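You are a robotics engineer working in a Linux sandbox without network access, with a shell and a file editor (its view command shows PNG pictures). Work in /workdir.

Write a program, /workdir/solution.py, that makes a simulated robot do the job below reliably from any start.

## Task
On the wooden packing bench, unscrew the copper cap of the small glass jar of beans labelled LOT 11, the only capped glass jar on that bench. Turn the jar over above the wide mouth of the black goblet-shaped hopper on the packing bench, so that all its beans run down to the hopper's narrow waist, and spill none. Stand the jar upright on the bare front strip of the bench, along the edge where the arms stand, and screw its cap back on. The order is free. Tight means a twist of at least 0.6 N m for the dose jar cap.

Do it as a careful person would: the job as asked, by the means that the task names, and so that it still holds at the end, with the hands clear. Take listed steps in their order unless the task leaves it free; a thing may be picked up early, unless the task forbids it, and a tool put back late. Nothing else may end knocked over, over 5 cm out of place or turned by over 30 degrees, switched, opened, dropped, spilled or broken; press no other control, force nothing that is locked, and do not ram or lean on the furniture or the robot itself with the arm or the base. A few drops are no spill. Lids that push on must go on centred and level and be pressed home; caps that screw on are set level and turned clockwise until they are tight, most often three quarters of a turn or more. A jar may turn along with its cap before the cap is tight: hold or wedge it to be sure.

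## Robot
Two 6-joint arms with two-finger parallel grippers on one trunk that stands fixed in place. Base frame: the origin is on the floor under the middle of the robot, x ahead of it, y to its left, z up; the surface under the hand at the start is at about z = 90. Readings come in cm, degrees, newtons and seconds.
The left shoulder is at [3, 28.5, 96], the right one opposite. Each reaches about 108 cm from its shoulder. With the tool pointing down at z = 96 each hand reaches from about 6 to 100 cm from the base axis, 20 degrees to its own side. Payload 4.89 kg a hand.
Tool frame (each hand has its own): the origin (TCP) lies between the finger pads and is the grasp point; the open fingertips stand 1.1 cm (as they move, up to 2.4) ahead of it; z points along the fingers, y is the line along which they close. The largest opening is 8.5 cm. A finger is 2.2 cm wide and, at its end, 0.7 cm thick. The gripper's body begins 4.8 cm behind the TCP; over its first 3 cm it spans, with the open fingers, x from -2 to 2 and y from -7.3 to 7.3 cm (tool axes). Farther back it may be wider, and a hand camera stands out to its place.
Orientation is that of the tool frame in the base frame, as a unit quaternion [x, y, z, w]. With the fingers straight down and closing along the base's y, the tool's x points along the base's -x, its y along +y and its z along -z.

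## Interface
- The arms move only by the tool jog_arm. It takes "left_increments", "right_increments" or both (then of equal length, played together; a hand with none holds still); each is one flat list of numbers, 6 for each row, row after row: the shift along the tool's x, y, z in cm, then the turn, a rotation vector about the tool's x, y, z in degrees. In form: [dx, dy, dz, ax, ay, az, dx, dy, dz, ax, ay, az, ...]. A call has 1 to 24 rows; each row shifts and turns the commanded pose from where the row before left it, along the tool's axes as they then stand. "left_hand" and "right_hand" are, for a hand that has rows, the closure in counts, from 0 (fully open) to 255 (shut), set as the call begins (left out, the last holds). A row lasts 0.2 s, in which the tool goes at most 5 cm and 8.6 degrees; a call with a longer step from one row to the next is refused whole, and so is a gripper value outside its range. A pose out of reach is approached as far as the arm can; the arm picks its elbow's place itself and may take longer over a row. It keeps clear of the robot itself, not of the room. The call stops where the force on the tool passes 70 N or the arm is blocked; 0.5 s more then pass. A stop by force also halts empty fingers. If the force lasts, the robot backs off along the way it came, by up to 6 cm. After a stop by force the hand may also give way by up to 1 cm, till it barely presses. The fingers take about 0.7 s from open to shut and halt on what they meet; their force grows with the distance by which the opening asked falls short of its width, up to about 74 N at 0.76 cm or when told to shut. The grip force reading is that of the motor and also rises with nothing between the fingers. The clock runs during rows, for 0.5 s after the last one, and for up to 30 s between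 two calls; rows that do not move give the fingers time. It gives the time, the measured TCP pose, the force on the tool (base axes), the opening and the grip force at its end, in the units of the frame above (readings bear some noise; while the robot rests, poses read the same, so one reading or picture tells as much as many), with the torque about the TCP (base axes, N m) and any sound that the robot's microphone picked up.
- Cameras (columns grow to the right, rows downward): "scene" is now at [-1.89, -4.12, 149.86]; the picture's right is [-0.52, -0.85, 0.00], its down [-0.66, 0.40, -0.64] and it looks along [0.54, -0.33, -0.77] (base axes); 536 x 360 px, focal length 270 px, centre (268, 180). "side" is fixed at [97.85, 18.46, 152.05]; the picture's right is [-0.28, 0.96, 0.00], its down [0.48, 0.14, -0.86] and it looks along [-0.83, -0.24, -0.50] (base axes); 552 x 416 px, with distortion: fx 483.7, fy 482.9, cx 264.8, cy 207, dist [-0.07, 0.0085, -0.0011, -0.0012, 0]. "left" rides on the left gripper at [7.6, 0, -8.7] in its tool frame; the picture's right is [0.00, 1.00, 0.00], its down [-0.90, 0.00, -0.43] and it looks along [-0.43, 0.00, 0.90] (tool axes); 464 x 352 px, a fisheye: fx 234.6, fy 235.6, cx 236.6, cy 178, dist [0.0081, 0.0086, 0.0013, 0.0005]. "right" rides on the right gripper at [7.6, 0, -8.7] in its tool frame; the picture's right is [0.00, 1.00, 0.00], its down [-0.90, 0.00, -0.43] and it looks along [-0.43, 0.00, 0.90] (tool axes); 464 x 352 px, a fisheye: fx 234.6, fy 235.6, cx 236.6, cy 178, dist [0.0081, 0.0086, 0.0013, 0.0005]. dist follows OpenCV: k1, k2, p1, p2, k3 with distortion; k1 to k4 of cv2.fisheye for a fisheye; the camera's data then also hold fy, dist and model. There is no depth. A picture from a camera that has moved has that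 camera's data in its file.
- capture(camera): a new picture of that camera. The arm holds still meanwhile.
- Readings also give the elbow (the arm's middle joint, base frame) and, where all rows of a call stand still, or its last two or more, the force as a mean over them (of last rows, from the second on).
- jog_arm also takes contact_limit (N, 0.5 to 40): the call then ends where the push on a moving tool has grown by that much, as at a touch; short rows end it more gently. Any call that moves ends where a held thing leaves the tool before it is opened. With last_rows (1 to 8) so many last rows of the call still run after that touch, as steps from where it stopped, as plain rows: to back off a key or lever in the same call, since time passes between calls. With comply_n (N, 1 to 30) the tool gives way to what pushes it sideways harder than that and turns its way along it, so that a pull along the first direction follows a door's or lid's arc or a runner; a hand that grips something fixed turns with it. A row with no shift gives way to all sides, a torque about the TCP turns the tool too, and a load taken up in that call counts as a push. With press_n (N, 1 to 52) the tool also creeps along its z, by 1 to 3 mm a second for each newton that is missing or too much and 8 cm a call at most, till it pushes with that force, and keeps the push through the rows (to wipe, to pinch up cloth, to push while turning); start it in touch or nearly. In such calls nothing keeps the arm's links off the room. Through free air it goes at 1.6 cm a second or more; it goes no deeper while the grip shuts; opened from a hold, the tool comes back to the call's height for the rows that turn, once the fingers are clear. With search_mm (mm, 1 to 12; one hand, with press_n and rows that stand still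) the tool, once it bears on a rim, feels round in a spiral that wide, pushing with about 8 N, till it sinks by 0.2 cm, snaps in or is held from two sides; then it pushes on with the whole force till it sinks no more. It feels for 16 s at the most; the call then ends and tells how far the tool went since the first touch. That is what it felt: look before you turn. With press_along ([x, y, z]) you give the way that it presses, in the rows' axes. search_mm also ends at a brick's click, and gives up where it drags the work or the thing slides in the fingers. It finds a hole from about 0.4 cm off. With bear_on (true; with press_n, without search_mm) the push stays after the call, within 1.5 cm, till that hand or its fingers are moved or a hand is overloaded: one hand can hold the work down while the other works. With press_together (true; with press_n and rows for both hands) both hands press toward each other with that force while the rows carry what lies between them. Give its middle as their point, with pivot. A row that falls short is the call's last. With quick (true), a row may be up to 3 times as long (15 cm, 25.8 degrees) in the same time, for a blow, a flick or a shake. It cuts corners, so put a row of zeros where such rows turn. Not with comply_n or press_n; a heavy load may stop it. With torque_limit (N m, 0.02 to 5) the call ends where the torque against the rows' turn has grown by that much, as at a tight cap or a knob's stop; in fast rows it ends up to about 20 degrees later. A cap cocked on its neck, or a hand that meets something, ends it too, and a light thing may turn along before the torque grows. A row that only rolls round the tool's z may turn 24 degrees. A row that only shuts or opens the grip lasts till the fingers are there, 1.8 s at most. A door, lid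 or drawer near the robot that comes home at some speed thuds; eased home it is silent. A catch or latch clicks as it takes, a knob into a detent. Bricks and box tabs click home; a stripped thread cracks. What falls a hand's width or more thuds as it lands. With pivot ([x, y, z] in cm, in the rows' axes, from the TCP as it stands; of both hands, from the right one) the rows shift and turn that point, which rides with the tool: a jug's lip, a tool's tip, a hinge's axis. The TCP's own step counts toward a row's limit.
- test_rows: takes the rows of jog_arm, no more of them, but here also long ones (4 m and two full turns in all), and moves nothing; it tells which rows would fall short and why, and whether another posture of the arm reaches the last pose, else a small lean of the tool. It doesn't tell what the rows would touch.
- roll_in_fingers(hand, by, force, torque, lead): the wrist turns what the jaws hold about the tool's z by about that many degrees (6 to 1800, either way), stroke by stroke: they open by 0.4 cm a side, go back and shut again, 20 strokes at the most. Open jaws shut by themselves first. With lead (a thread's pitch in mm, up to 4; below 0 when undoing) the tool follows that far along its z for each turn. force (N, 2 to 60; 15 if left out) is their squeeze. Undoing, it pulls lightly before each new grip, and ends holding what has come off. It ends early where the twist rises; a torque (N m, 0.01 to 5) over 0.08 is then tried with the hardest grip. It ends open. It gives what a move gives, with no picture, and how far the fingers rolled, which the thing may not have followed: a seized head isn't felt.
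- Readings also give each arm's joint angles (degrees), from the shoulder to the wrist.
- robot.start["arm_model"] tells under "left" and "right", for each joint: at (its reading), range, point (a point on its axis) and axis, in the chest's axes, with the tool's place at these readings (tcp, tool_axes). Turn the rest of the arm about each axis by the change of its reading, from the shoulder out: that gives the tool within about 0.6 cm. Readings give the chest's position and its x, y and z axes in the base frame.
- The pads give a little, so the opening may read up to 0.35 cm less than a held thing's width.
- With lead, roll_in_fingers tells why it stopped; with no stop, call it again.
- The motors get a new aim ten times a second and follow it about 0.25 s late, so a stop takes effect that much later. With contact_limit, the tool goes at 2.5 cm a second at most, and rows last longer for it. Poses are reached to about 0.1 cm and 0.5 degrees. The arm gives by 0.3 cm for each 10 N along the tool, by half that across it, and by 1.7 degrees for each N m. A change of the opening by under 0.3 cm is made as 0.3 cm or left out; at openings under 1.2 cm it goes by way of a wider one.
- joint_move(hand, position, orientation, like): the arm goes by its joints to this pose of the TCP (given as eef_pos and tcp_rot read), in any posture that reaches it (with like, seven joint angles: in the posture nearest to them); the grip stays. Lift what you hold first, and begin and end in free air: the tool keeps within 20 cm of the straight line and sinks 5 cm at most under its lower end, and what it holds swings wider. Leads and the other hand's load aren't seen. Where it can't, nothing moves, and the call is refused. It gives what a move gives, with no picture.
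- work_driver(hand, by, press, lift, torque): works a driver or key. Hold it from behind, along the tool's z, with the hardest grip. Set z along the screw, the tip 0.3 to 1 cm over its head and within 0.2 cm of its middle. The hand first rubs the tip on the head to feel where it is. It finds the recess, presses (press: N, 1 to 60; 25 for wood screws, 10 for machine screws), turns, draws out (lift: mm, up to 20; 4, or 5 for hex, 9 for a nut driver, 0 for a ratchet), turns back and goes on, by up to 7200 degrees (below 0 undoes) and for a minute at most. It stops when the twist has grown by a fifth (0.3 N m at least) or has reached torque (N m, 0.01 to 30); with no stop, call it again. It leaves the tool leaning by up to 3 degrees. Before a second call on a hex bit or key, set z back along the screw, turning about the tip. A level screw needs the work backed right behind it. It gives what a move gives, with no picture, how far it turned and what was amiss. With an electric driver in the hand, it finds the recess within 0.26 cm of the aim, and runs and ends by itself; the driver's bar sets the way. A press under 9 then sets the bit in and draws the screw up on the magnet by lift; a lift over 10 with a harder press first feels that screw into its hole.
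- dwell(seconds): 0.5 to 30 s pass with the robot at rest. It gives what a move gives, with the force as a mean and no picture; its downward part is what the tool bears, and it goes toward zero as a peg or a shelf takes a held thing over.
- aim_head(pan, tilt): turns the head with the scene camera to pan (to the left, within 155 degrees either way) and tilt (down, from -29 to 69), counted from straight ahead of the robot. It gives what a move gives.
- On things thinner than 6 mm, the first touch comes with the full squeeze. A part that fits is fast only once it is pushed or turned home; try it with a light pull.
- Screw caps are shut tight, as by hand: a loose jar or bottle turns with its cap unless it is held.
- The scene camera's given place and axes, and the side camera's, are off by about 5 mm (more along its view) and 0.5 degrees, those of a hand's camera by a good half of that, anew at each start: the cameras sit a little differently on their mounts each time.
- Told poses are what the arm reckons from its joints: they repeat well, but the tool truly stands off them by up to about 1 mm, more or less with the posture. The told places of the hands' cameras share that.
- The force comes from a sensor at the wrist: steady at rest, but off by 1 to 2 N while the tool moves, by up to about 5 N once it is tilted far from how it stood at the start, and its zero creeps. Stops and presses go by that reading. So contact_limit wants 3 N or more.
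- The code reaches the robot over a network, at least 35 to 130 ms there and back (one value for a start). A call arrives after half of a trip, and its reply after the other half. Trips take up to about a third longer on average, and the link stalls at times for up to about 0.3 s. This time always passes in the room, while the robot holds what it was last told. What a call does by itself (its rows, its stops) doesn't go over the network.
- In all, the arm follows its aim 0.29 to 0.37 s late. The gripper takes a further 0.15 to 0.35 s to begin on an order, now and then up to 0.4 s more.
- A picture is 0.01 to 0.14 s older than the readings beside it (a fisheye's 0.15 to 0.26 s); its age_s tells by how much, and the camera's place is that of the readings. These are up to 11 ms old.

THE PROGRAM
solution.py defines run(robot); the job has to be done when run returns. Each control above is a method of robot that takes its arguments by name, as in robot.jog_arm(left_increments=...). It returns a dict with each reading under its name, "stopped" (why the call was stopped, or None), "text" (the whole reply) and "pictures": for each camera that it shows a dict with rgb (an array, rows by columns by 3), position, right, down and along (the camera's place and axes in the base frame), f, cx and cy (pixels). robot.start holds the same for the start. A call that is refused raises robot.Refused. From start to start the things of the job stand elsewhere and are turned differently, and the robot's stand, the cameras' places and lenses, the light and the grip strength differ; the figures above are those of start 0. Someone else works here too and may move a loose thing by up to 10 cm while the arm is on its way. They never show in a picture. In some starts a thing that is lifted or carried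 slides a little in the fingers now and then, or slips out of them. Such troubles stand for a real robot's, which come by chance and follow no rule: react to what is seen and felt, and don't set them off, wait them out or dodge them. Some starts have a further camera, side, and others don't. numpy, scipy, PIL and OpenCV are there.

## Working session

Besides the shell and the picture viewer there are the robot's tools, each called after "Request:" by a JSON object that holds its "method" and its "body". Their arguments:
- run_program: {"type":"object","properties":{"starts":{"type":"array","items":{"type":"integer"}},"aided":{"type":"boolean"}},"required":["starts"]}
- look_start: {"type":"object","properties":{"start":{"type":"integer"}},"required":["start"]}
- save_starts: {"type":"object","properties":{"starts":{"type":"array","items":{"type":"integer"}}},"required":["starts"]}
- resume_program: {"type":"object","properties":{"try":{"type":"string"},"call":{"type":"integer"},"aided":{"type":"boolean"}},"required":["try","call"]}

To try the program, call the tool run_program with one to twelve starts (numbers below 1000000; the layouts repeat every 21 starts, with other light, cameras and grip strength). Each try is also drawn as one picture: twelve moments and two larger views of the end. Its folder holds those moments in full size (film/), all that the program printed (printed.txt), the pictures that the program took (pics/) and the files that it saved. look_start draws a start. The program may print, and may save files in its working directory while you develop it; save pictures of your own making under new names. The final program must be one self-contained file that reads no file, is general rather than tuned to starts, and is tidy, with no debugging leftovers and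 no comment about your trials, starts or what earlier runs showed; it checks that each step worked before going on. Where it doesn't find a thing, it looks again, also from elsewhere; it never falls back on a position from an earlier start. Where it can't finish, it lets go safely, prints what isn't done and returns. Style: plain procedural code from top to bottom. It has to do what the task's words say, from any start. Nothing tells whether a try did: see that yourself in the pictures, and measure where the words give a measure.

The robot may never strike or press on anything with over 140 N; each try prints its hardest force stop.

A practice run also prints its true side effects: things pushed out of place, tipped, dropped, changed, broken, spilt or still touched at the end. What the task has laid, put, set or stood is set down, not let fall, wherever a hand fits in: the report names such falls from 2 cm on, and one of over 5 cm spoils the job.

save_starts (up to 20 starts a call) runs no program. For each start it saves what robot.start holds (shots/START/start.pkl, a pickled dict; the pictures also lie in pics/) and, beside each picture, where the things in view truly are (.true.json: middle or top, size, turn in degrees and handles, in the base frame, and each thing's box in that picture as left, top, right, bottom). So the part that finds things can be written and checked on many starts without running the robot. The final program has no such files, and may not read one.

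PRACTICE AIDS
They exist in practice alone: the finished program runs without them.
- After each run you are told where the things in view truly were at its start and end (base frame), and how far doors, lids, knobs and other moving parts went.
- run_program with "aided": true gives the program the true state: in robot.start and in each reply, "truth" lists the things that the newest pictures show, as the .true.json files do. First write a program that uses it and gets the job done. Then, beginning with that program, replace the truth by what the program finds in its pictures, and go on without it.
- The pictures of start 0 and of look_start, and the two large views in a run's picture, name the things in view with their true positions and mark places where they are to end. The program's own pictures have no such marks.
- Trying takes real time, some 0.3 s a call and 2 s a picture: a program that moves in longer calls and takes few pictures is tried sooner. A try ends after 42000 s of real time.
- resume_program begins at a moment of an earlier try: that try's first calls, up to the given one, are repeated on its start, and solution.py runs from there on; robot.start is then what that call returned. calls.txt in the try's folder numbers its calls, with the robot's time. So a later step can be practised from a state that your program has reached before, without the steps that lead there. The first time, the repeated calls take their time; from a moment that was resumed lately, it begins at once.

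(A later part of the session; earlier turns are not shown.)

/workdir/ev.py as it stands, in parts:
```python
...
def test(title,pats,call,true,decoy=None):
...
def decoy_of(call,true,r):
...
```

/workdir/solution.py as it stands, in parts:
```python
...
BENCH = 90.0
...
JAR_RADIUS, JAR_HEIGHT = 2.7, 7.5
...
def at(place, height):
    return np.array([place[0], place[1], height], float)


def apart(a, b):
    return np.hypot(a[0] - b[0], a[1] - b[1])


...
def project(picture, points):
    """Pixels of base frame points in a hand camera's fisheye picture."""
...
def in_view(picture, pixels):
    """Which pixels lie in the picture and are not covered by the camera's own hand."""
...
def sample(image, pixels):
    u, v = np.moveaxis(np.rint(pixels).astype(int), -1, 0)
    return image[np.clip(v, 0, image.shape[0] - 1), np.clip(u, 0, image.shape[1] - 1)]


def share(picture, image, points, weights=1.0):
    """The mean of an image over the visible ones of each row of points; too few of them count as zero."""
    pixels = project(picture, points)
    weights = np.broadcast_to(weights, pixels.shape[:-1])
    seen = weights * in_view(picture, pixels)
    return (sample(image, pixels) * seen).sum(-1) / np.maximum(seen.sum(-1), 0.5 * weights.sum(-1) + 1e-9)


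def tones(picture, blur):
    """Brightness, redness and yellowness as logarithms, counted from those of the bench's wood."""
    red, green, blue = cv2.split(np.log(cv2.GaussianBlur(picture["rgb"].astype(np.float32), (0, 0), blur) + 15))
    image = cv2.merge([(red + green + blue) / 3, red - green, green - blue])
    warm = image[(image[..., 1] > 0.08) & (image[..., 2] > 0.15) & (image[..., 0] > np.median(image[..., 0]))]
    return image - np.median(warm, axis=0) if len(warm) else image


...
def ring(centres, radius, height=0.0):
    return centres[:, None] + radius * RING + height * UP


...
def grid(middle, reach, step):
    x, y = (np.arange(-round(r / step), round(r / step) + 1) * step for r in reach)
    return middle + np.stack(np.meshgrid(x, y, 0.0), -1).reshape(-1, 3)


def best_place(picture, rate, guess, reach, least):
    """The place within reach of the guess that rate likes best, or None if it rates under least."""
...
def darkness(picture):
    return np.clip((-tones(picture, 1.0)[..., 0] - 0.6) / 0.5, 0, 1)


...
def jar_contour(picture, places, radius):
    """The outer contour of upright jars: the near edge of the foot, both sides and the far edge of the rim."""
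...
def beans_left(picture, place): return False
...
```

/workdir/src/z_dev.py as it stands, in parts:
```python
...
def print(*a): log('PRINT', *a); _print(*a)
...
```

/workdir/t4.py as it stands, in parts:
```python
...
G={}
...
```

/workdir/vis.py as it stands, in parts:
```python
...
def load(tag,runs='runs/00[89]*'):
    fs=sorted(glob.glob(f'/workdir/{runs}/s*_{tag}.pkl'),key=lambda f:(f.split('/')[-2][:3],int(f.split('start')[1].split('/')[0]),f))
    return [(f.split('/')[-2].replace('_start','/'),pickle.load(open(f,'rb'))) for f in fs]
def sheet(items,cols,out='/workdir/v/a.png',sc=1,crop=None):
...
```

```bash
cd /workdir && cat ev.py && cat t4.py && cat vis.py && cat lg.sh slides.py && ls runs && ls runs/017_start44
```

```text
import glob,pickle,numpy as np,sys,time,json
import solution as s
np.set_printoptions(precision=2,suppress=True,linewidth=200)
def C(d,n): return np.array(d['K'][n]['centre'])
def edge(d): return d['K']['bench edge']['top'][0]-11.5
def files(pats):
    return [f for p in pats for f in sorted(glob.glob(p)) if '009_start17' not in f]
def test(title,pats,call,true,decoy=None):
    E=[];S=[];D=[];t=time.time();fs=files(pats)
    for f in fs:
        d=pickle.load(open(f,'rb')); call(d); sc,g=s.best_place.last; e=(g-true(d))[:2]; E.append(e);S.append(sc)
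        if np.linalg.norm(e)>1.0: print('   BAD',f,e,round(sc,2))
        if decoy:
            D.append(decoy(d))
    E=np.array(E);S=np.array(S)
    print(title,len(fs),'err mean',E.mean(0),'sd',E.std(0),'max %.2f'%np.linalg.norm(E,axis=1).max(),'score',np.sort(S)[:3],'..%.2f'%S.max(),'decoy',np.sort(D)[-3:] if D else '','%.1fs'%((time.time()-t)/len(fs)))
def decoy_of(call,true,r):
    def f(d):
        old=s.best_place
        def bp(picture,rate,guess,reach,least):
            def rate2(places,slope): return rate(places,slope)*(np.linalg.norm((places-true(d))[:,:2],axis=1)>r)
            s.best_place=old
            return old(picture,rate2,guess,reach,least)
        s.best_place=bp; call(d); s.best_place=old
        return old.last[0]
    return f
cap=lambda d:C(d,'dose jar cap'); hop=lambda d:C(d,'spare hopper'); jar=lambda d:C(d,'single dose jar')
R='runs/01[3-9]*/'; O='runs/00[89]*/'
if __name__=='__main__':
  W=sys.argv[1]
  if 'e' in W:
    r=[]
    for f in files([R+'s*find_edge.pkl',O+'s*survey_right.pkl']):
        d=pickle.load(open(f,'rb')); r.append((s.find_edge(d['pic'])-edge(d),s.best_place.last[0]))
    print('edge',np.array(r).T)
  if 'h' in W:
    c=lambda d:s.find_hopper(d['pic'],[edge(d)+18,-10],[16,45])
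    test('hopper survey',[R+'s*survey_find_hopper.pkl',O+'s*survey_right.pkl'],c,hop,decoy_of(c,hop,5))
    c=lambda d:s.find_hopper(d['pic'],hop(d)+[.5,.7,0],[3,3])
    test('hopper 45',[R+'s*pour_find_hopper.pkl',O+'s*roll45_left.pkl'],c,hop,decoy_of(c,hop,2.5))
  if 'c' in W:
    c=lambda d:s.find_capped_jar(d['pic'],[edge(d)+16,10],[20,25])
    test('cap survey',[R+'s*survey_find_capped_jar.pkl',O+'s*survey_left.pkl'],c,cap,decoy_of(c,cap,3))
    c=lambda d:s.find_capped_jar(d['pic'],cap(d)+[.5,.7,0],[13,13])
    test('cap lookout',[R+'s04_take_jar_find_capped_jar.pkl',O+'s*flip_left.pkl'],c,cap,decoy_of(c,cap,3))
    c=lambda d:s.find_capped_jar(d['pic'],cap(d)+[.5,.7,0],[3,3])
    test('cap pre',[R+'s05_take_jar_find_capped_jar.pkl',O+'s*pre_left.pkl'],c,cap,decoy_of(c,cap,2))
    c=lambda d:s.find_cap(d['pic'],s.at(cap(d)+[.5,.7,0],90.7),[13,13])
    test('cap bench',[R+'s*_find_cap.pkl'],c,cap,decoy_of(c,cap,3))
from ev import *
G={}
for r in sorted(glob.glob('runs/01[7-9]*')):
    fs=sorted(glob.glob(r+'/s*find_open_jar.pkl'))
    for i,f in enumerate(fs):
        d=pickle.load(open(f,'rb')); high=d['left'][0][2]>100
        empty=bool(glob.glob(r+'/s*pour_find_hopper.pkl')) and f>glob.glob(r+'/s*pour_find_hopper.pkl')[0]
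        G.setdefault((empty,high),[]).append(f)
if __name__=='__main__':
  for (empty,high),fs in G.items():
    c=lambda d:s.find_open_jar(d['pic'],jar(d)+[.5,.7,0],[13,13] if high else [3,3])
    test('empty %s high %s'%(empty,high),fs,c,jar,decoy_of(c,jar,2.5 if high else 1.5))
import pickle,glob,sys,numpy as np,cv2
def load(tag,runs='runs/00[89]*'):
    fs=sorted(glob.glob(f'/workdir/{runs}/s*_{tag}.pkl'),key=lambda f:(f.split('/')[-2][:3],int(f.split('start')[1].split('/')[0]),f))
    return [(f.split('/')[-2].replace('_start','/'),pickle.load(open(f,'rb'))) for f in fs]
def sheet(items,cols,out='/workdir/v/a.png',sc=1,crop=None):
    ims=[]
    for n,im in items:
        if im.ndim==2: im=np.dstack([im]*3)
        im=np.ascontiguousarray(np.clip(im,0,255).astype('uint8')[:,:,::-1])
        if crop: im=im[crop[1]:crop[3],crop[0]:crop[2]]
        im=cv2.resize(im,None,fx=sc,fy=sc,interpolation=cv2.INTER_CUBIC if sc>1 else cv2.INTER_AREA)
        cv2.putText(im,str(n),(3,12),0,0.45,(0,255,255),1); ims.append(im)
    while len(ims)%cols: ims.append(ims[0]*0)
    cv2.imwrite(out,np.vstack([np.hstack(ims[i:i+cols]) for i in range(0,len(ims),cols)]))
#!/bin/bash
# lg.sh run from to
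awk -v a=$2 -v b=$3 '{ if ($1+0>0) n=$1+0; if (n>=a && n<=b) print }' /workdir/runs/$1/log.txt | sed 's/| hop[^S]*//; s/; the commanded.*//; s/stopped in //; s/the force on the tool changed by as much as was asked/touch/' | if [ "$4" = j ]; then sed 's/| cap [^S]*//'; elif [ "$4" = c ]; then sed 's/| jar [^|]*//'; else cat; fi | cut -c1-250
import sys,re,glob,numpy as np
thr=float(sys.argv[2]) if len(sys.argv)>2 else 0.25
for f in sorted(glob.glob(sys.argv[1]+'*/log.txt')):
    prev={}; out=[]
    for l in open(f):
        if ('STOP' in l and 'as was asked' not in l and 'torque grew' not in l) or 'PRINT' in l or 'Error' in l or 'Unfinished:' in l: out.append('  '+(l.split(' F ')[0]+l[l.find('STOP'):] if 'STOP' in l else l).strip()[:200])
        if '| jar' not in l: continue
        parts=l.split('|'); tag=' '.join(parts[0].split()[:3])
        for i,n in ((1,'jar'),(2,'cap')):
            m=re.search(r'rel \[(.*?)\]',parts[i]); w=float(re.search(r' w([\d.]+)',parts[i]).group(1))
            c=np.array(eval(re.search(r'\[.*?\]',parts[i]).group(0)))
            v=np.array([float(x) for x in m.group(1).split()]) if m and w<6.4 else None
            if prev.get(n) is not None and v is not None and np.linalg.norm(v-prev[n])>thr: out.append('  %s: %s <- %s'%(tag,parts[i].split('STOP')[0],prev[n]))
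            if n+'c' in prev and v is None and prev[n] is None and np.linalg.norm(c-prev[n+'c'])>1.5 and (n=='jar' or prev['jar'] is None): out.append('  MOVED %s %s <- %s'%(tag,parts[i],prev[n+'c']))
            prev[n]=v; prev[n+'c']=c
        if len(parts)>3:
            h=parts[3].split(']')[0]
            if 'h' in prev and prev['h']!=h: out.append('  hopper moved '+tag+prev['h']+h)
            prev['h']=h
    out=[o for o in out if 'turned 26' not in o]
    if out: print(f); print('\n'.join(out))
003_start3
004_start3
005_start3
006_start3
007_start0
008_start1
008_start10
008_start11
008_start2
008_start4
008_start5
008_start6
008_start7
008_start8
008_start9
009_start12
009_start13
009_start14
009_start15
009_start16
009_start17
009_start18
009_start19
009_start20
009_start24
009_start27
009_start29
010_start17
011_start0
012_start0
013_start13
013_start4
013_start5
014_start11
014_start12
014_start13
014_start14
014_start16
014_start17
014_start4
014_start5
015_start4
016_start4
017_start42
017_start43
017_start44
017_start45
017_start46
017_start47
017_start48
017_start49
017_start50
017_start51
calls.txt
film
film.png
log.txt
pics
printed.txt
s01_locate_hopper_find_edge.pkl
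s02_locate_hopper_find_hopper.pkl
s03_locate_jar_find_capped_jar.pkl
s04_take_jar_find_capped_jar.pkl
s05_take_jar_find_capped_jar.pkl
s06_run_find_cap.pkl
s07_run_beans_left.pkl
s08_take_jar_find_open_jar.pkl
s09_take_jar_find_open_jar.pkl
s10_locate_hopper_find_edge.pkl
s11_locate_hopper_find_hopper.pkl
s12_take_jar_find_open_jar.pkl
s13_take_jar_find_open_jar.pkl
s14_empty_jar_beans_left.pkl
s15_take_jar_find_open_jar.pkl
s16_take_jar_find_open_jar.pkl
s17_pick_cap_find_cap.pkl
s18_run_cap_sits_right.pkl
solution.py
```

View /workdir/start0/pics/000_scene.png

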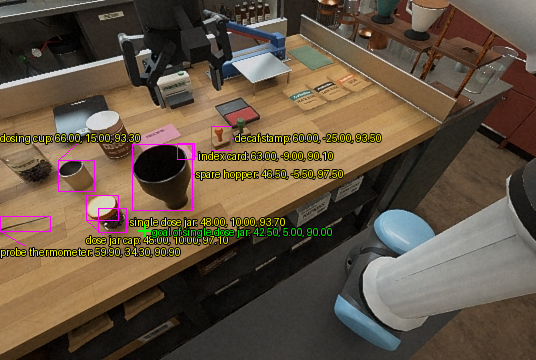

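```bash
cd /workdir && cat > t5.py <<'EOF'
from t4 import *
from vis import sheet
import cv2
key=eval(sys.argv[1])
items=[]
for f in G[key][:12]:
    d=pickle.load(open(f,'rb'))
    items.append((f.split('/')[1][4:]+f.split('/')[2][:3],d['pic']['rgb']))
sheet(items,3,sc=1.1)
print({k:len(v) for k,v in G.items()})
EOF
python3 t5.py "(True,True)"
```

```text
{(False, np.True_): 15, (False, np.False_): 15, (True, np.True_): 6, (True, np.False_): 6}
```

View /workdir/v/a.png

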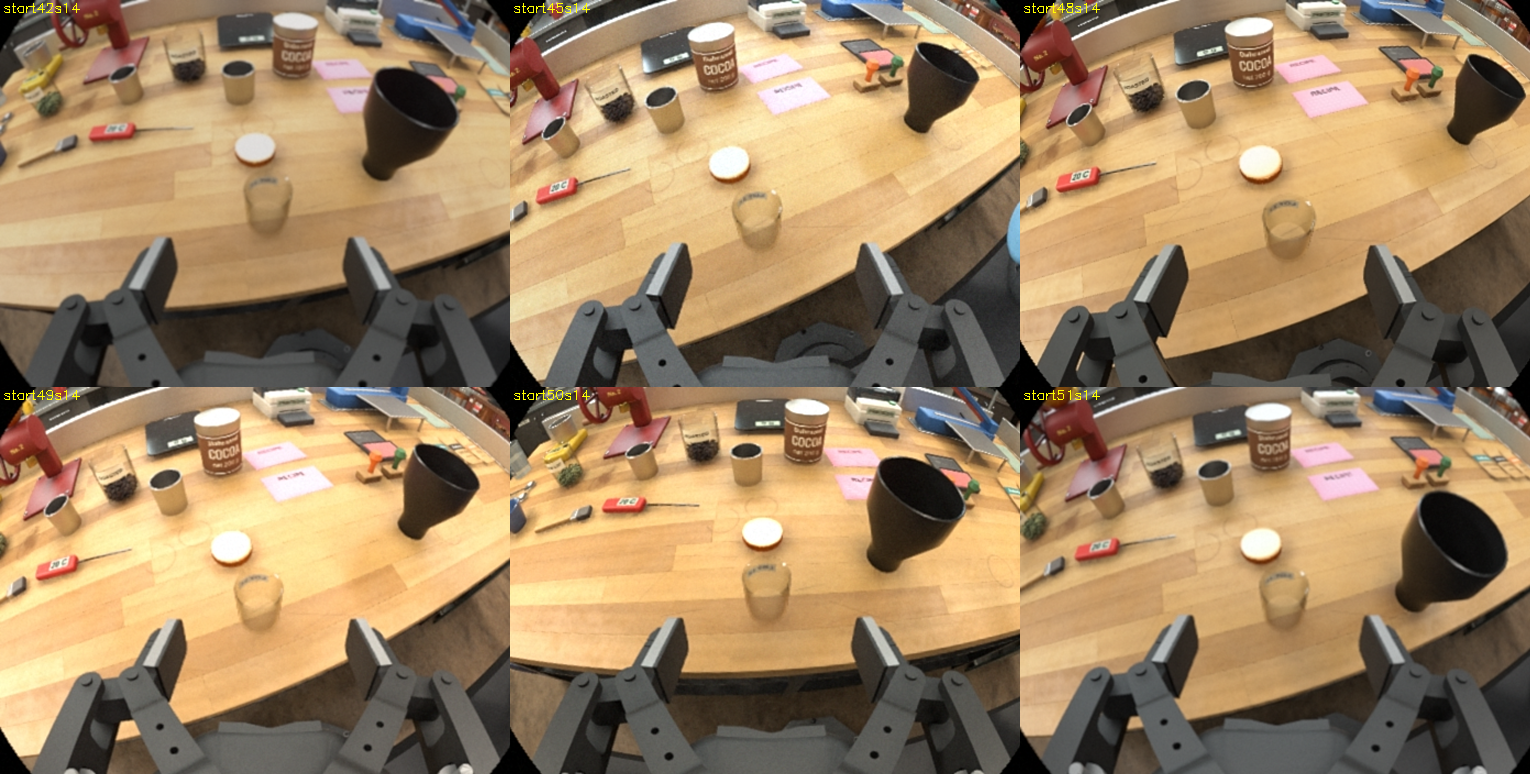

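```bash
cd /workdir && cat > t5.py <<'EOF'
from t4 import *
from vis import sheet
import cv2
items=[]
for f in G[(True,False)][:6]+G[(False,False)][:3]+G[(False,True)][3:6]:
    d=pickle.load(open(f,'rb'))
    items.append((f.split('/')[1][4:]+f.split('/')[2][:3],d['pic']['rgb']))
sheet(items,4,sc=0.85)
EOF
python3 t5.py
```

```text
(no output)
```

View /workdir/v/a.png

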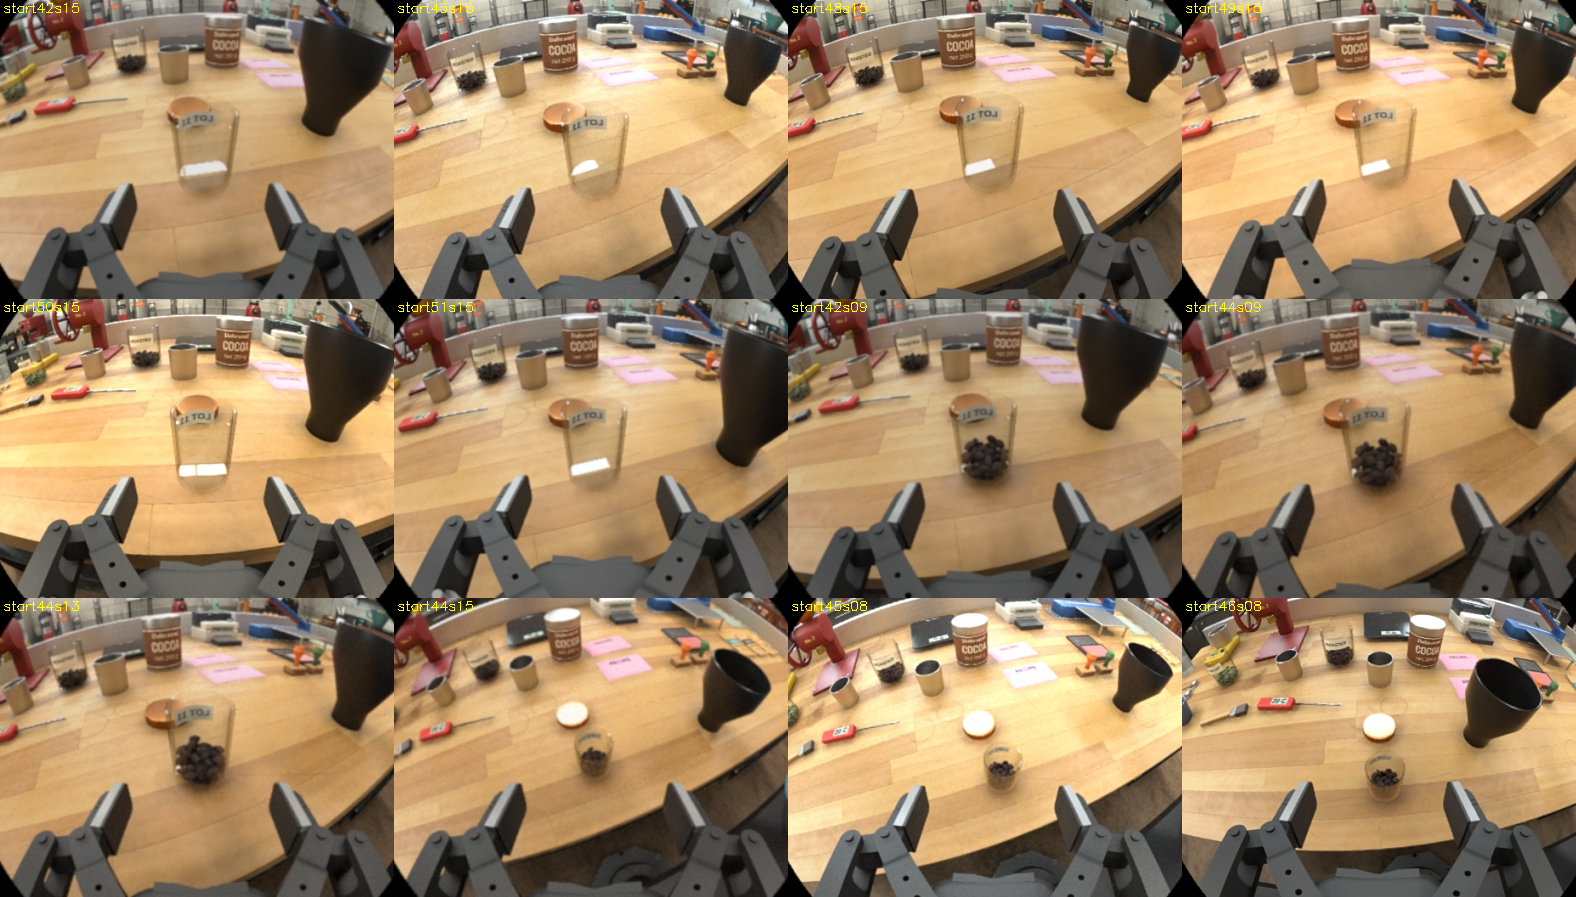

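```bash
cd /workdir && cat > t6.py <<'EOF'
from t4 import *
from solution import *
def make(din,dout,sc,blur,wts):
  def f(picture, guess, reach):
    light = tones(picture, blur)[..., 0]
    def rate(places, slope):
        wall, beside = (project(picture, jar_contour(picture, places, JAR_RADIUS + out)) for out in (-din, dout))
        shade = np.clip((sample(light, beside) - sample(light, wall)) / sc, -1, 1)
        shade = shade * (in_view(picture, beside) & (sample(light, beside) > -0.5))
        parts = np.maximum(shade.reshape(-1, 4, 12).mean(-1),0)
        return wts[1]*np.sqrt(parts[:,1]*parts[:,3])+wts[0]*parts[:,0]+wts[2]*parts[:,2]
    return s.best_place(picture, rate, at(guess, BENCH), reach, 0.3)
  return f
for args in [(.25,.5,.12,.8,(.25,.6,.15)),(.25,.5,.2,.8,(.25,.6,.15)),(.2,.3,.15,.8,(.25,.6,.15)),(.3,.4,.15,.6,(.3,.5,.2))]:
  print(args); f=make(*args)
  for (empty,high),fs in G.items():
    c=lambda d:f(d['pic'],jar(d)+[.5,.7,0],[13,13] if high else [3,3])
    test('empty %s high %s'%(empty,high),fs,c,jar,decoy_of(c,jar,2.5 if high else 1.5))
EOF
python3 t6.py
```

```text
(0.25, 0.5, 0.12, 0.8, (0.25, 0.6, 0.15))
   BAD runs/017_start42/s08_take_jar_find_open_jar.pkl [-12.93   1.94] 0.9
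   BAD runs/017_start44/s15_take_jar_find_open_jar.pkl [-0.9   0.57] 0.93
   BAD runs/017_start45/s08_take_jar_find_open_jar.pkl [-13.25   4.91] 0.9
   BAD runs/017_start46/s08_take_jar_find_open_jar.pkl [-12.63   0.3 ] 0.9
   BAD runs/017_start46/s15_take_jar_find_open_jar.pkl [-12.49   0.73] 0.9
   BAD runs/017_start47/s08_take_jar_find_open_jar.pkl [-12.78   1.9 ] 0.9
   BAD runs/017_start49/s08_take_jar_find_open_jar.pkl [-12.41   2.77] 0.9
   BAD runs/017_start50/s08_take_jar_find_open_jar.pkl [1.8  0.17] 0.81
   BAD runs/017_start51/s08_take_jar_find_open_jar.pkl [-12.58   3.42] 0.91
empty False high True 15 err mean [-5.98  1.26] sd [6.34 1.4 ] max 14.13 score [0.79 0.81 0.82] ..0.93 decoy [0.9  0.9  0.91] 0.1s
   BAD runs/017_start44/s09_take_jar_find_open_jar.pkl [-0.94  0.58] 0.91
   BAD runs/017_start45/s09_take_jar_find_open_jar.pkl [-0.99  0.24] 0.86
   BAD runs/017_start47/s13_take_jar_find_open_jar.pkl [-1.33 -0.05] 0.95
   BAD runs/017_start47/s16_take_jar_find_open_jar.pkl [-1.13 -0.05] 0.95
   BAD runs/017_start48/s09_take_jar_find_open_jar.pkl [-0.98  0.7 ] 0.93
empty False high False 15 err mean [-0.7   0.24] sd [0.37 0.26] max 1.33 score [0.86 0.87 0.89] ..0.99 decoy [0.84 0.86 0.9 ] 0.1s
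   BAD runs/017_start48/s14_take_jar_find_open_jar.pkl [-11.34   6.47] 0.89
   BAD runs/017_start51/s14_take_jar_find_open_jar.pkl [-11.12   5.3 ] 0.91
empty True high True 6 err mean [-3.71  1.94] sd [5.33 2.82] max 13.06 score [0.87 0.88 0.89] ..0.91 decoy [0.89 0.9  0.91] 0.1s
empty True high False 6 err mean [-0.02  0.08] sd [0.5  0.33] max 0.92 score [0.79 0.83 0.85] ..0.96 decoy [0.59 0.6  0.72] 0.1s
(0.25, 0.5, 0.2, 0.8, (0.25, 0.6, 0.15))
   BAD runs/017_start42/s08_take_jar_find_open_jar.pkl [-13.13   2.04] 0.9
   BAD runs/017_start45/s08_take_jar_find_open_jar.pkl [-13.25   4.91] 0.9
   BAD runs/017_start46/s08_take_jar_find_open_jar.pkl [-12.63   0.3 ] 0.9
   BAD runs/017_start46/s15_take_jar_find_open_jar.pkl [-12.49   0.73] 0.9
   BAD runs/017_start47/s08_take_jar_find_open_jar.pkl [-12.88   2.  ] 0.9
   BAD runs/017_start49/s08_take_jar_find_open_jar.pkl [-12.41   2.77] 0.9
   BAD runs/017_start50/s08_take_jar_find_open_jar.pkl [1.26 0.27] 0.77
   BAD runs/017_start51/s08_take_jar_find_open_jar.pkl [-12.58   3.42] 0.91
empty False high True 15 err mean [-5.71  1.19] sd [6.62 1.46] max 14.13 score [0.75 0.77 0.77] ..0.91 decoy [0.9  0.9  0.91] 0.1s
empty False high False 15 err mean [-0.36  0.19] sd [0.33 0.25] max 0.87 score [0.8  0.81 0.84] ..0.93 decoy [0.71 0.74 0.8 ] 0.1s
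   BAD runs/017_start48/s14_take_jar_find_open_jar.pkl [-11.34   6.47] 0.89
   BAD runs/017_start51/s14_take_jar_find_open_jar.pkl [-11.12   5.3 ] 0.9
empty True high True 6 err mean [-3.53  1.92] sd [5.45 2.84] max 13.06 score [0.81 0.82 0.83] ..0.90 decoy [0.89 0.9  0.9 ] 0.1s
empty True high False 6 err mean [0.07 0.03] sd [0.35 0.32] max 0.82 score [0.73 0.75 0.77] ..0.86 decoy [0.57 0.59 0.65] 0.1s
(0.2, 0.3, 0.15, 0.8, (0.25, 0.6, 0.15))
   BAD runs/017_start42/s08_take_jar_find_open_jar.pkl [-13.03   2.14] 0.9
   BAD runs/017_start45/s08_take_jar_find_open_jar.pkl [-13.15   5.92] 0.9
   BAD runs/017_start46/s08_take_jar_find_open_jar.pkl [-12.63   1.55] 0.9
   BAD runs/017_start46/s12_take_jar_find_open_jar.pkl [0.94 0.36] 0.8
   BAD runs/017_start46/s15_take_jar_find_open_jar.pkl [-12.39   0.83] 0.9
   BAD runs/017_start47/s08_take_jar_find_open_jar.pkl [-12.88   1.08] 0.9
   BAD runs/017_start47/s15_take_jar_find_open_jar.pkl [1.01 0.04] 0.76
   BAD runs/017_start49/s08_take_jar_find_open_jar.pkl [-12.28   2.81] 0.9
   BAD runs/017_start50/s08_take_jar_find_open_jar.pkl [1.26 0.17] 0.75
   BAD runs/017_start51/s08_take_jar_find_open_jar.pkl [-10.73   4.16] 0.9
empty False high True 15 err mean [-5.57  1.34] sd [6.46 1.69] max 14.42 score [0.72 0.74 0.75] ..0.90 decoy [0.9 0.9 0.9] 0.1s
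empty False high False 15 err mean [-0.37  0.17] sd [0.31 0.26] max 0.80 score [0.79 0.79 0.84] ..0.94 decoy [0.71 0.71 0.73] 0.1s
   BAD runs/017_start48/s14_take_jar_find_open_jar.pkl [-12.76   3.46] 0.9
   BAD runs/017_start51/s14_take_jar_find_open_jar.pkl [-10.82   5.07] 0.89
empty True high True 6 err mean [-3.87  1.38] sd [5.64 2.1 ] max 13.22 score [0.8  0.82 0.83] ..0.90 decoy [0.89 0.9  0.9 ] 0.1s
empty True high False 6 err mean [0.09 0.01] sd [0.38 0.33] max 0.81 score [0.74 0.75 0.76] ..0.90 decoy [0.57 0.58 0.6 ] 0.1s
(0.3, 0.4, 0.15, 0.6, (0.3, 0.5, 0.2))
   BAD runs/017_start42/s08_take_jar_find_open_jar.pkl [-13.03   2.04] 0.87
   BAD runs/017_start44/s12_take_jar_find_open_jar.pkl [-0.81  0.7 ] 0.84
   BAD runs/017_start45/s08_take_jar_find_open_jar.pkl [-13.05   4.91] 0.87
   BAD runs/017_start46/s08_take_jar_find_open_jar.pkl [-12.63   1.45] 0.87
   BAD runs/017_start46/s15_take_jar_find_open_jar.pkl [-12.39   0.73] 0.87
   BAD runs/017_start47/s08_take_jar_find_open_jar.pkl [-12.88   1.08] 0.87
   BAD runs/017_start47/s15_take_jar_find_open_jar.pkl [ 1.03 -0.07] 0.73
   BAD runs/017_start48/s08_take_jar_find_open_jar.pkl [-1.05  0.49] 0.85
   BAD runs/017_start49/s08_take_jar_find_open_jar.pkl [-12.48   3.62] 0.87
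   BAD runs/017_start50/s08_take_jar_find_open_jar.pkl [1.47 0.17] 0.73
empty False high True 15 err mean [-5.13  1.1 ] sd [6.25 1.38] max 13.94 score [0.73 0.73 0.77] ..0.88 decoy [0.87 0.87 0.87] 0.1s
   BAD runs/017_start47/s13_take_jar_find_open_jar.pkl [-1.52 -0.05] 0.9
   BAD runs/017_start48/s09_take_jar_find_open_jar.pkl [-1.04  0.76] 0.87
empty False high False 15 err mean [-0.56  0.29] sd [0.39 0.26] max 1.52 score [0.83 0.83 0.83] ..0.95 decoy [0.88 0.88 0.89] 0.1s
   BAD runs/017_start51/s14_take_jar_find_open_jar.pkl [-10.64   5.03] 0.87
empty True high True 6 err mean [-1.75  0.86] sd [3.99 1.89] max 11.77 score [0.82 0.82 0.83] ..0.93 decoy [0.87 0.87 0.87] 0.1s
empty True high False 6 err mean [-0.14  0.15] sd [0.39 0.27] max 0.83 score [0.72 0.78 0.78] ..0.91 decoy [0.5  0.5  0.62] 0.1s
```

```bash
cd /workdir && cat > t6.py <<'EOF'
from t4 import *
from solution import *
def make(din,dout,sc,blur,wts,wb):
  def f(picture, guess, reach):
    light = tones(picture, blur)[..., 0]
    dark=darkness(picture)
    def rate(places, slope):
        wall, beside = (project(picture, jar_contour(picture, places, JAR_RADIUS + out)) for out in (-din, dout))
        shade = np.clip((sample(light, beside) - sample(light, wall)) / sc, -1, 1)
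        shade = shade * (in_view(picture, beside) & (sample(light, beside) > -0.5))
        parts = np.maximum(shade.reshape(-1, 4, 12).mean(-1),0)
        slanted = apart(places.T, picture["position"]) > 2 * JAR_RADIUS
        beans = share(picture, dark, ring(places, 1.4, 1.5))
        return (wts[1]*np.sqrt(parts[:,1]*parts[:,3])+wts[0]*parts[:,0]+wts[2]*parts[:,2])*slanted*(1+wb*beans)
    return s.best_place(picture, rate, at(guess, BENCH), reach, 0.3)
  return f
for args in [(.25,.5,.2,.8,(.25,.6,.15),0),(.2,.35,.2,.8,(.25,.6,.15),0),(.2,.35,.2,.8,(.25,.6,.15),.3),(.2,.35,.2,.8,(.2,.7,.1),0.2)]:
  print(args); f=make(*args)
  for (empty,high),fs in G.items():
    c=lambda d:f(d['pic'],jar(d)+[.5,.7,0],[13,13] if high else [3,3])
    test('empty %s high %s'%(empty,high),fs,c,jar,decoy_of(c,jar,2.5 if high else 1.5))
EOF
python3 t6.py
```

```text
(0.25, 0.5, 0.2, 0.8, (0.25, 0.6, 0.15), 0)
   BAD runs/017_start42/s08_take_jar_find_open_jar.pkl [ 1.26 -0.16] 0.76
   BAD runs/017_start46/s08_take_jar_find_open_jar.pkl [1.02 0.38] 0.73
   BAD runs/017_start46/s15_take_jar_find_open_jar.pkl [1.15 0.37] 0.73
   BAD runs/017_start49/s08_take_jar_find_open_jar.pkl [ 1.15 -0.79] 0.75
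   BAD runs/017_start50/s08_take_jar_find_open_jar.pkl [1.26 0.27] 0.77
empty False high True 15 err mean [0.64 0.08] sd [0.47 0.33] max 1.40 score [0.73 0.73 0.74] ..0.82 decoy [0.54 0.54 0.64] 0.2s
empty False high False 15 err mean [-0.36  0.19] sd [0.33 0.25] max 0.87 score [0.8  0.81 0.84] ..0.93 decoy [0.71 0.74 0.8 ] 0.1s
empty True high True 6 err mean [0.33 0.02] sd [0.38 0.3 ] max 0.86 score [0.81 0.82 0.82] ..0.87 decoy [0.49 0.52 0.58] 0.2s
empty True high False 6 err mean [0.07 0.03] sd [0.35 0.32] max 0.82 score [0.73 0.75 0.77] ..0.86 decoy [0.57 0.59 0.65] 0.1s
(0.2, 0.35, 0.2, 0.8, (0.25, 0.6, 0.15), 0)
   BAD runs/017_start42/s08_take_jar_find_open_jar.pkl [ 1.03 -0.16] 0.7
   BAD runs/017_start46/s08_take_jar_find_open_jar.pkl [0.99 0.47] 0.69
   BAD runs/017_start46/s15_take_jar_find_open_jar.pkl [1.15 0.27] 0.7
   BAD runs/017_start49/s08_take_jar_find_open_jar.pkl [ 1.35 -0.89] 0.68
   BAD runs/017_start50/s08_take_jar_find_open_jar.pkl [1.26 0.17] 0.74
   BAD runs/017_start51/s08_take_jar_find_open_jar.pkl [ 1.68 -0.38] 0.71
empty False high True 15 err mean [ 0.79 -0.01] sd [0.43 0.33] max 1.72 score [0.66 0.68 0.68] ..0.81 decoy [0.44 0.45 0.46] 0.2s
empty False high False 15 err mean [-0.27  0.15] sd [0.28 0.24] max 0.83 score [0.74 0.74 0.81] ..0.91 decoy [0.68 0.71 0.72] 0.1s
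empty True high True 6 err mean [ 0.35 -0.04] sd [0.36 0.32] max 0.94 score [0.76 0.77 0.77] ..0.82 decoy [0.28 0.29 0.46] 0.2s
empty True high False 6 err mean [0.14 0.  ] sd [0.46 0.34] max 0.90 score [0.7  0.71 0.74] ..0.84 decoy [0.54 0.57 0.59] 0.1s
(0.2, 0.35, 0.2, 0.8, (0.25, 0.6, 0.15), 0.3)
   BAD runs/017_start42/s08_take_jar_find_open_jar.pkl [ 1.03 -0.16] 0.85
   BAD runs/017_start46/s08_take_jar_find_open_jar.pkl [0.99 0.47] 0.85
   BAD runs/017_start46/s15_take_jar_find_open_jar.pkl [1.03 0.27] 0.86
   BAD runs/017_start49/s08_take_jar_find_open_jar.pkl [ 0.95 -0.69] 0.8
   BAD runs/017_start50/s08_take_jar_find_open_jar.pkl [1.26 0.17] 0.9
   BAD runs/017_start51/s08_take_jar_find_open_jar.pkl [ 1.27 -0.17] 0.85
empty False high True 15 err mean [0.63 0.02] sd [0.42 0.29] max 1.28 score [0.8  0.81 0.82] ..0.99 decoy [0.46 0.47 0.48] 0.2s
empty False high False 15 err mean [-0.26  0.12] sd [0.33 0.26] max 0.79 score [0.93 0.94 1.03] ..1.15 decoy [0.86 0.88 0.88] 0.1s
empty True high True 6 err mean [ 0.35 -0.04] sd [0.36 0.32] max 0.94 score [0.76 0.77 0.77] ..0.82 decoy [0.29 0.3  0.46] 0.2s
empty True high False 6 err mean [0.14 0.  ] sd [0.46 0.34] max 0.90 score [0.7  0.71 0.74] ..0.84 decoy [0.54 0.57 0.59] 0.1s
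(0.2, 0.35, 0.2, 0.8, (0.2, 0.7, 0.1), 0.2)
   BAD runs/017_start42/s08_take_jar_find_open_jar.pkl [ 1.03 -0.16] 0.88
   BAD runs/017_start46/s08_take_jar_find_open_jar.pkl [0.9  0.47] 0.87
   BAD runs/017_start46/s15_take_jar_find_open_jar.pkl [1.03 0.27] 0.88
   BAD runs/017_start49/s08_take_jar_find_open_jar.pkl [ 1.35 -0.89] 0.82
   BAD runs/017_start50/s08_take_jar_find_open_jar.pkl [1.26 0.17] 0.92
   BAD runs/017_start51/s08_take_jar_find_open_jar.pkl [ 1.27 -0.17] 0.88
empty False high True 15 err mean [ 0.66 -0.  ] sd [0.43 0.32] max 1.61 score [0.82 0.82 0.84] ..0.98 decoy [0.48 0.48 0.55] 0.2s
empty False high False 15 err mean [-0.24  0.14] sd [0.33 0.27] max 0.78 score [0.92 0.92 1.  ] ..1.09 decoy [0.86 0.89 0.91] 0.1s
   BAD runs/017_start51/s14_take_jar_find_open_jar.pkl [ 1.03 -0.06] 0.83
empty True high True 6 err mean [ 0.37 -0.03] sd [0.4  0.31] max 1.04 score [0.82 0.82 0.83] ..0.86 decoy [0.32 0.34 0.51] 0.2s
empty True high False 6 err mean [0.14 0.  ] sd [0.46 0.34] max 0.90 score [0.76 0.77 0.8 ] ..0.88 decoy [0.62 0.65 0.69] 0.1s
```

```bash
cd /workdir && for r in 017_start44 017_start46 017_start47 009_start17; do n=$(grep -n "left the tool" runs/$r/log.txt | head -1 | cut -d: -f1); [ -n "$n" ] && sed -n "$((n-1)),$((n+2))p" runs/$r/log.txt | sed 's/| cap [^S]*//' | cut -c1-330; echo; done; python3 slides.py runs/017 0.4 | cut -c1-220
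```

```text
70 t117.2 move<locate_hopper<empty_jar r [ 35.94 -52.11 122.13] F [0.3, 0.4, 0.2] Tz 0.02  | jar [40.2, 8.0, 93.8] y86.0 t1 rel [ 0.01  0.02 -0.07] w5.11 
71 t118.9 move<rise<pour<empty_jar l [ 40.21   8.   104.53] F [1.1, 3.3, 5.1] Tz -0.44  | jar [40.8, 7.6, 93.7] y84.0 t0 w1.96 STOP stopped in row 6 (left hand): the held thing left the tool; the commanded pose is now the measured one
72 t120.8 grip<take_jar<bring_jar<empty_jar l [ 40.2    8.   104.56] F [1.1, 3.1, 5.1] Tz -0.42  | jar [40.8, 7.6, 93.7] y84.0 t0 w8.50 
73 t121.9 move<rise<take_jar<bring_jar<empty_jar l [ 40.17   8.01 110.  ] F [0.6, 3.2, 4.4] Tz -0.4  | jar [40.8, 7.6, 93.7] y84.0 t0 w8.50 

70 t117.6 move<locate_hopper<empty_jar r [ 35.77 -51.99 121.94] F [0.4, 0.4, -0.3] Tz 0.01  | jar [35.2, 16.2, 93.8] y104.0 t1 rel [0.4  0.   0.08] w5.13 
71 t120.1 move<rise<pour<empty_jar l [ 34.91  16.18 112.43] F [-2.9, -1.0, -2.2] Tz 0.25  | jar [36.7, 16.2, 93.7] y104.0 t0 w3.89 STOP stopped in row 10 (left hand): the held thing left the tool; the commanded pose is now the measured one
72 t122.2 grip<take_jar<bring_jar<empty_jar l [ 34.92  16.19 112.43] F [-3.0, -1.1, -2.5] Tz 0.27  | jar [36.7, 16.2, 93.7] y104.0 t0 w8.53 
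73 t123.2 move<rise<take_jar<bring_jar<empty_jar l [ 34.91  16.19 112.43] F [-3.0, -0.8, -2.5] Tz 0.23  | jar [36.7, 16.2, 93.7] y104.0 t0 w8.53 

70 t119.3 move<locate_hopper<empty_jar r [ 36.06 -52.08 122.02] F [0.9, 0.3, -0.6] Tz -0.02  | jar [40.1, 18.4, 93.8] y106.0 t0 rel [ 0.39 -0.   -0.  ] w5.12 
71 t121.1 move<rise<pour<empty_jar l [ 39.92  18.37 104.45] F [-1.5, 3.7, 0.6] Tz -0.61  | jar [40.8, 18.3, 93.7] y106.0 t0 w0.00 STOP stopped in row 6 (left hand): the held thing left the tool; the commanded pose is now the measured one
72 t123.0 grip<take_jar<bring_jar<empty_jar l [ 39.92  18.36 104.46] F [-1.6, 3.8, 0.6] Tz -0.6  | jar [40.8, 18.3, 93.7] y106.0 t0 w8.51 
73 t124.1 move<rise<take_jar<bring_jar<empty_jar l [ 39.89  18.37 109.96] F [-1.1, 3.5, 1.2] Tz -0.55  | jar [40.8, 18.3, 93.7] y106.0 t0 w8.51 

park t74.5 | jar [43.5, 9.4, 93.8] y91.0 t0 rel [ 0.38  0.1  -0.01] w5.34 
STOP stopped in row 8 (left hand): the held thing left the tool; the commanded pose is now the measured one
jarup t77.0 | jar [43.2, 9.4, 93.7] y101.0 t0 
over t79.6 | jar [43.2, 9.4, 93.7] y101.0 t0 

runs/017_start43/log.txt
  18 t25.9 move<stand_jar<bring_jar:  jar [35.0, 8.2, 93.8] y86.0 t1 rel [-1.19  0.    0.08] w5.12  <- [ 0.42 -0.04  0.01]
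  <run_path>.Unfinished: the jar could not be clamped on the bench
runs/017_start44/log.txt
  65 t107.4 move<rise<bring_jar:  jar [40.2, 8.2, 94.9] y85.0 t2 rel [ 0.04  0.06 -0.08] w5.11  <- [0.44 0.08 0.03]
  71 t118.9 move<rise<pour<empty_jar l [ 40.21   8.   104.53]STOP stopped in row 6 (left hand): the held thing left the tool; the commanded pose is now the measured one
  82 t132.8 move<rise<bring_jar<empty_jar:  jar [41.3, 8.1, 93.8] y85.0 t0 rel [-1.07 -0.02  0.45] w5.11  <- [ 0.39  0.07 -0.22]
runs/017_start45/log.txt
  18 t25.3 move<stand_jar<bring_jar:  jar [40.5, 7.8, 94.9] y86.0 t5 rel [ 0.19 -0.01  0.62] w5.12  <- [ 0.64 -0.02  0.74]
  72 t124.6 pour<empty_jar:  jar [43.4, -32.6, 111.6] y91.0 t37 rel [-0.82 -0.07 -0.36] w5.08  <- [ 0.36 -0.01  0.29]
runs/017_start46/log.txt
  71 t120.1 move<rise<pour<empty_jar l [ 34.91  16.18 112.43]STOP stopped in row 10 (left hand): the held thing left the tool; the commanded pose is now the measured one
runs/017_start47/log.txt
  71 t121.1 move<rise<pour<empty_jar l [ 39.92  18.37 104.45]STOP stopped in row 6 (left hand): the held thing left the tool; the commanded pose is now the measured one
runs/017_start48/log.txt
  81 t155.2 move<stand_jar<empty_jar:  jar [44.6, 8.3, 96.6] y87.0 t3 rel [-0.52 -0.   -0.54] w5.08  <- [0.35 0.01 0.01]
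```

```bash
cd /workdir && cat > t7.py <<'EOF'
from ev import *
from vis import sheet
from solution import *
items=[]
for f in sorted(glob.glob('runs/017*/s*beans_left.pkl')):
    d=pickle.load(open(f,'rb')); p=d['pic']; spot=d['args'][0]
    dark=darkness(p)
    floor=grid(at(spot,BENCH+0.8),[2.2,2.2],0.1); floor=floor[apart(floor.T,spot)<2.3]
    im=p['rgb'].copy()
    for u,v in project(p,ring(at(spot,BENCH+.8)[None],2.3))[0]: im[int(v),int(u)]=(0,255,0)
    sh=share(p,dark,floor[None])[0]
    items.append((f.split('/')[1][9:]+f.split('/')[2][:3]+' %.3f'%sh,im))
sheet(items,6,crop=(120,60,350,320),sc=1)
EOF
python3 t7.py
```

```text
(no output)
```

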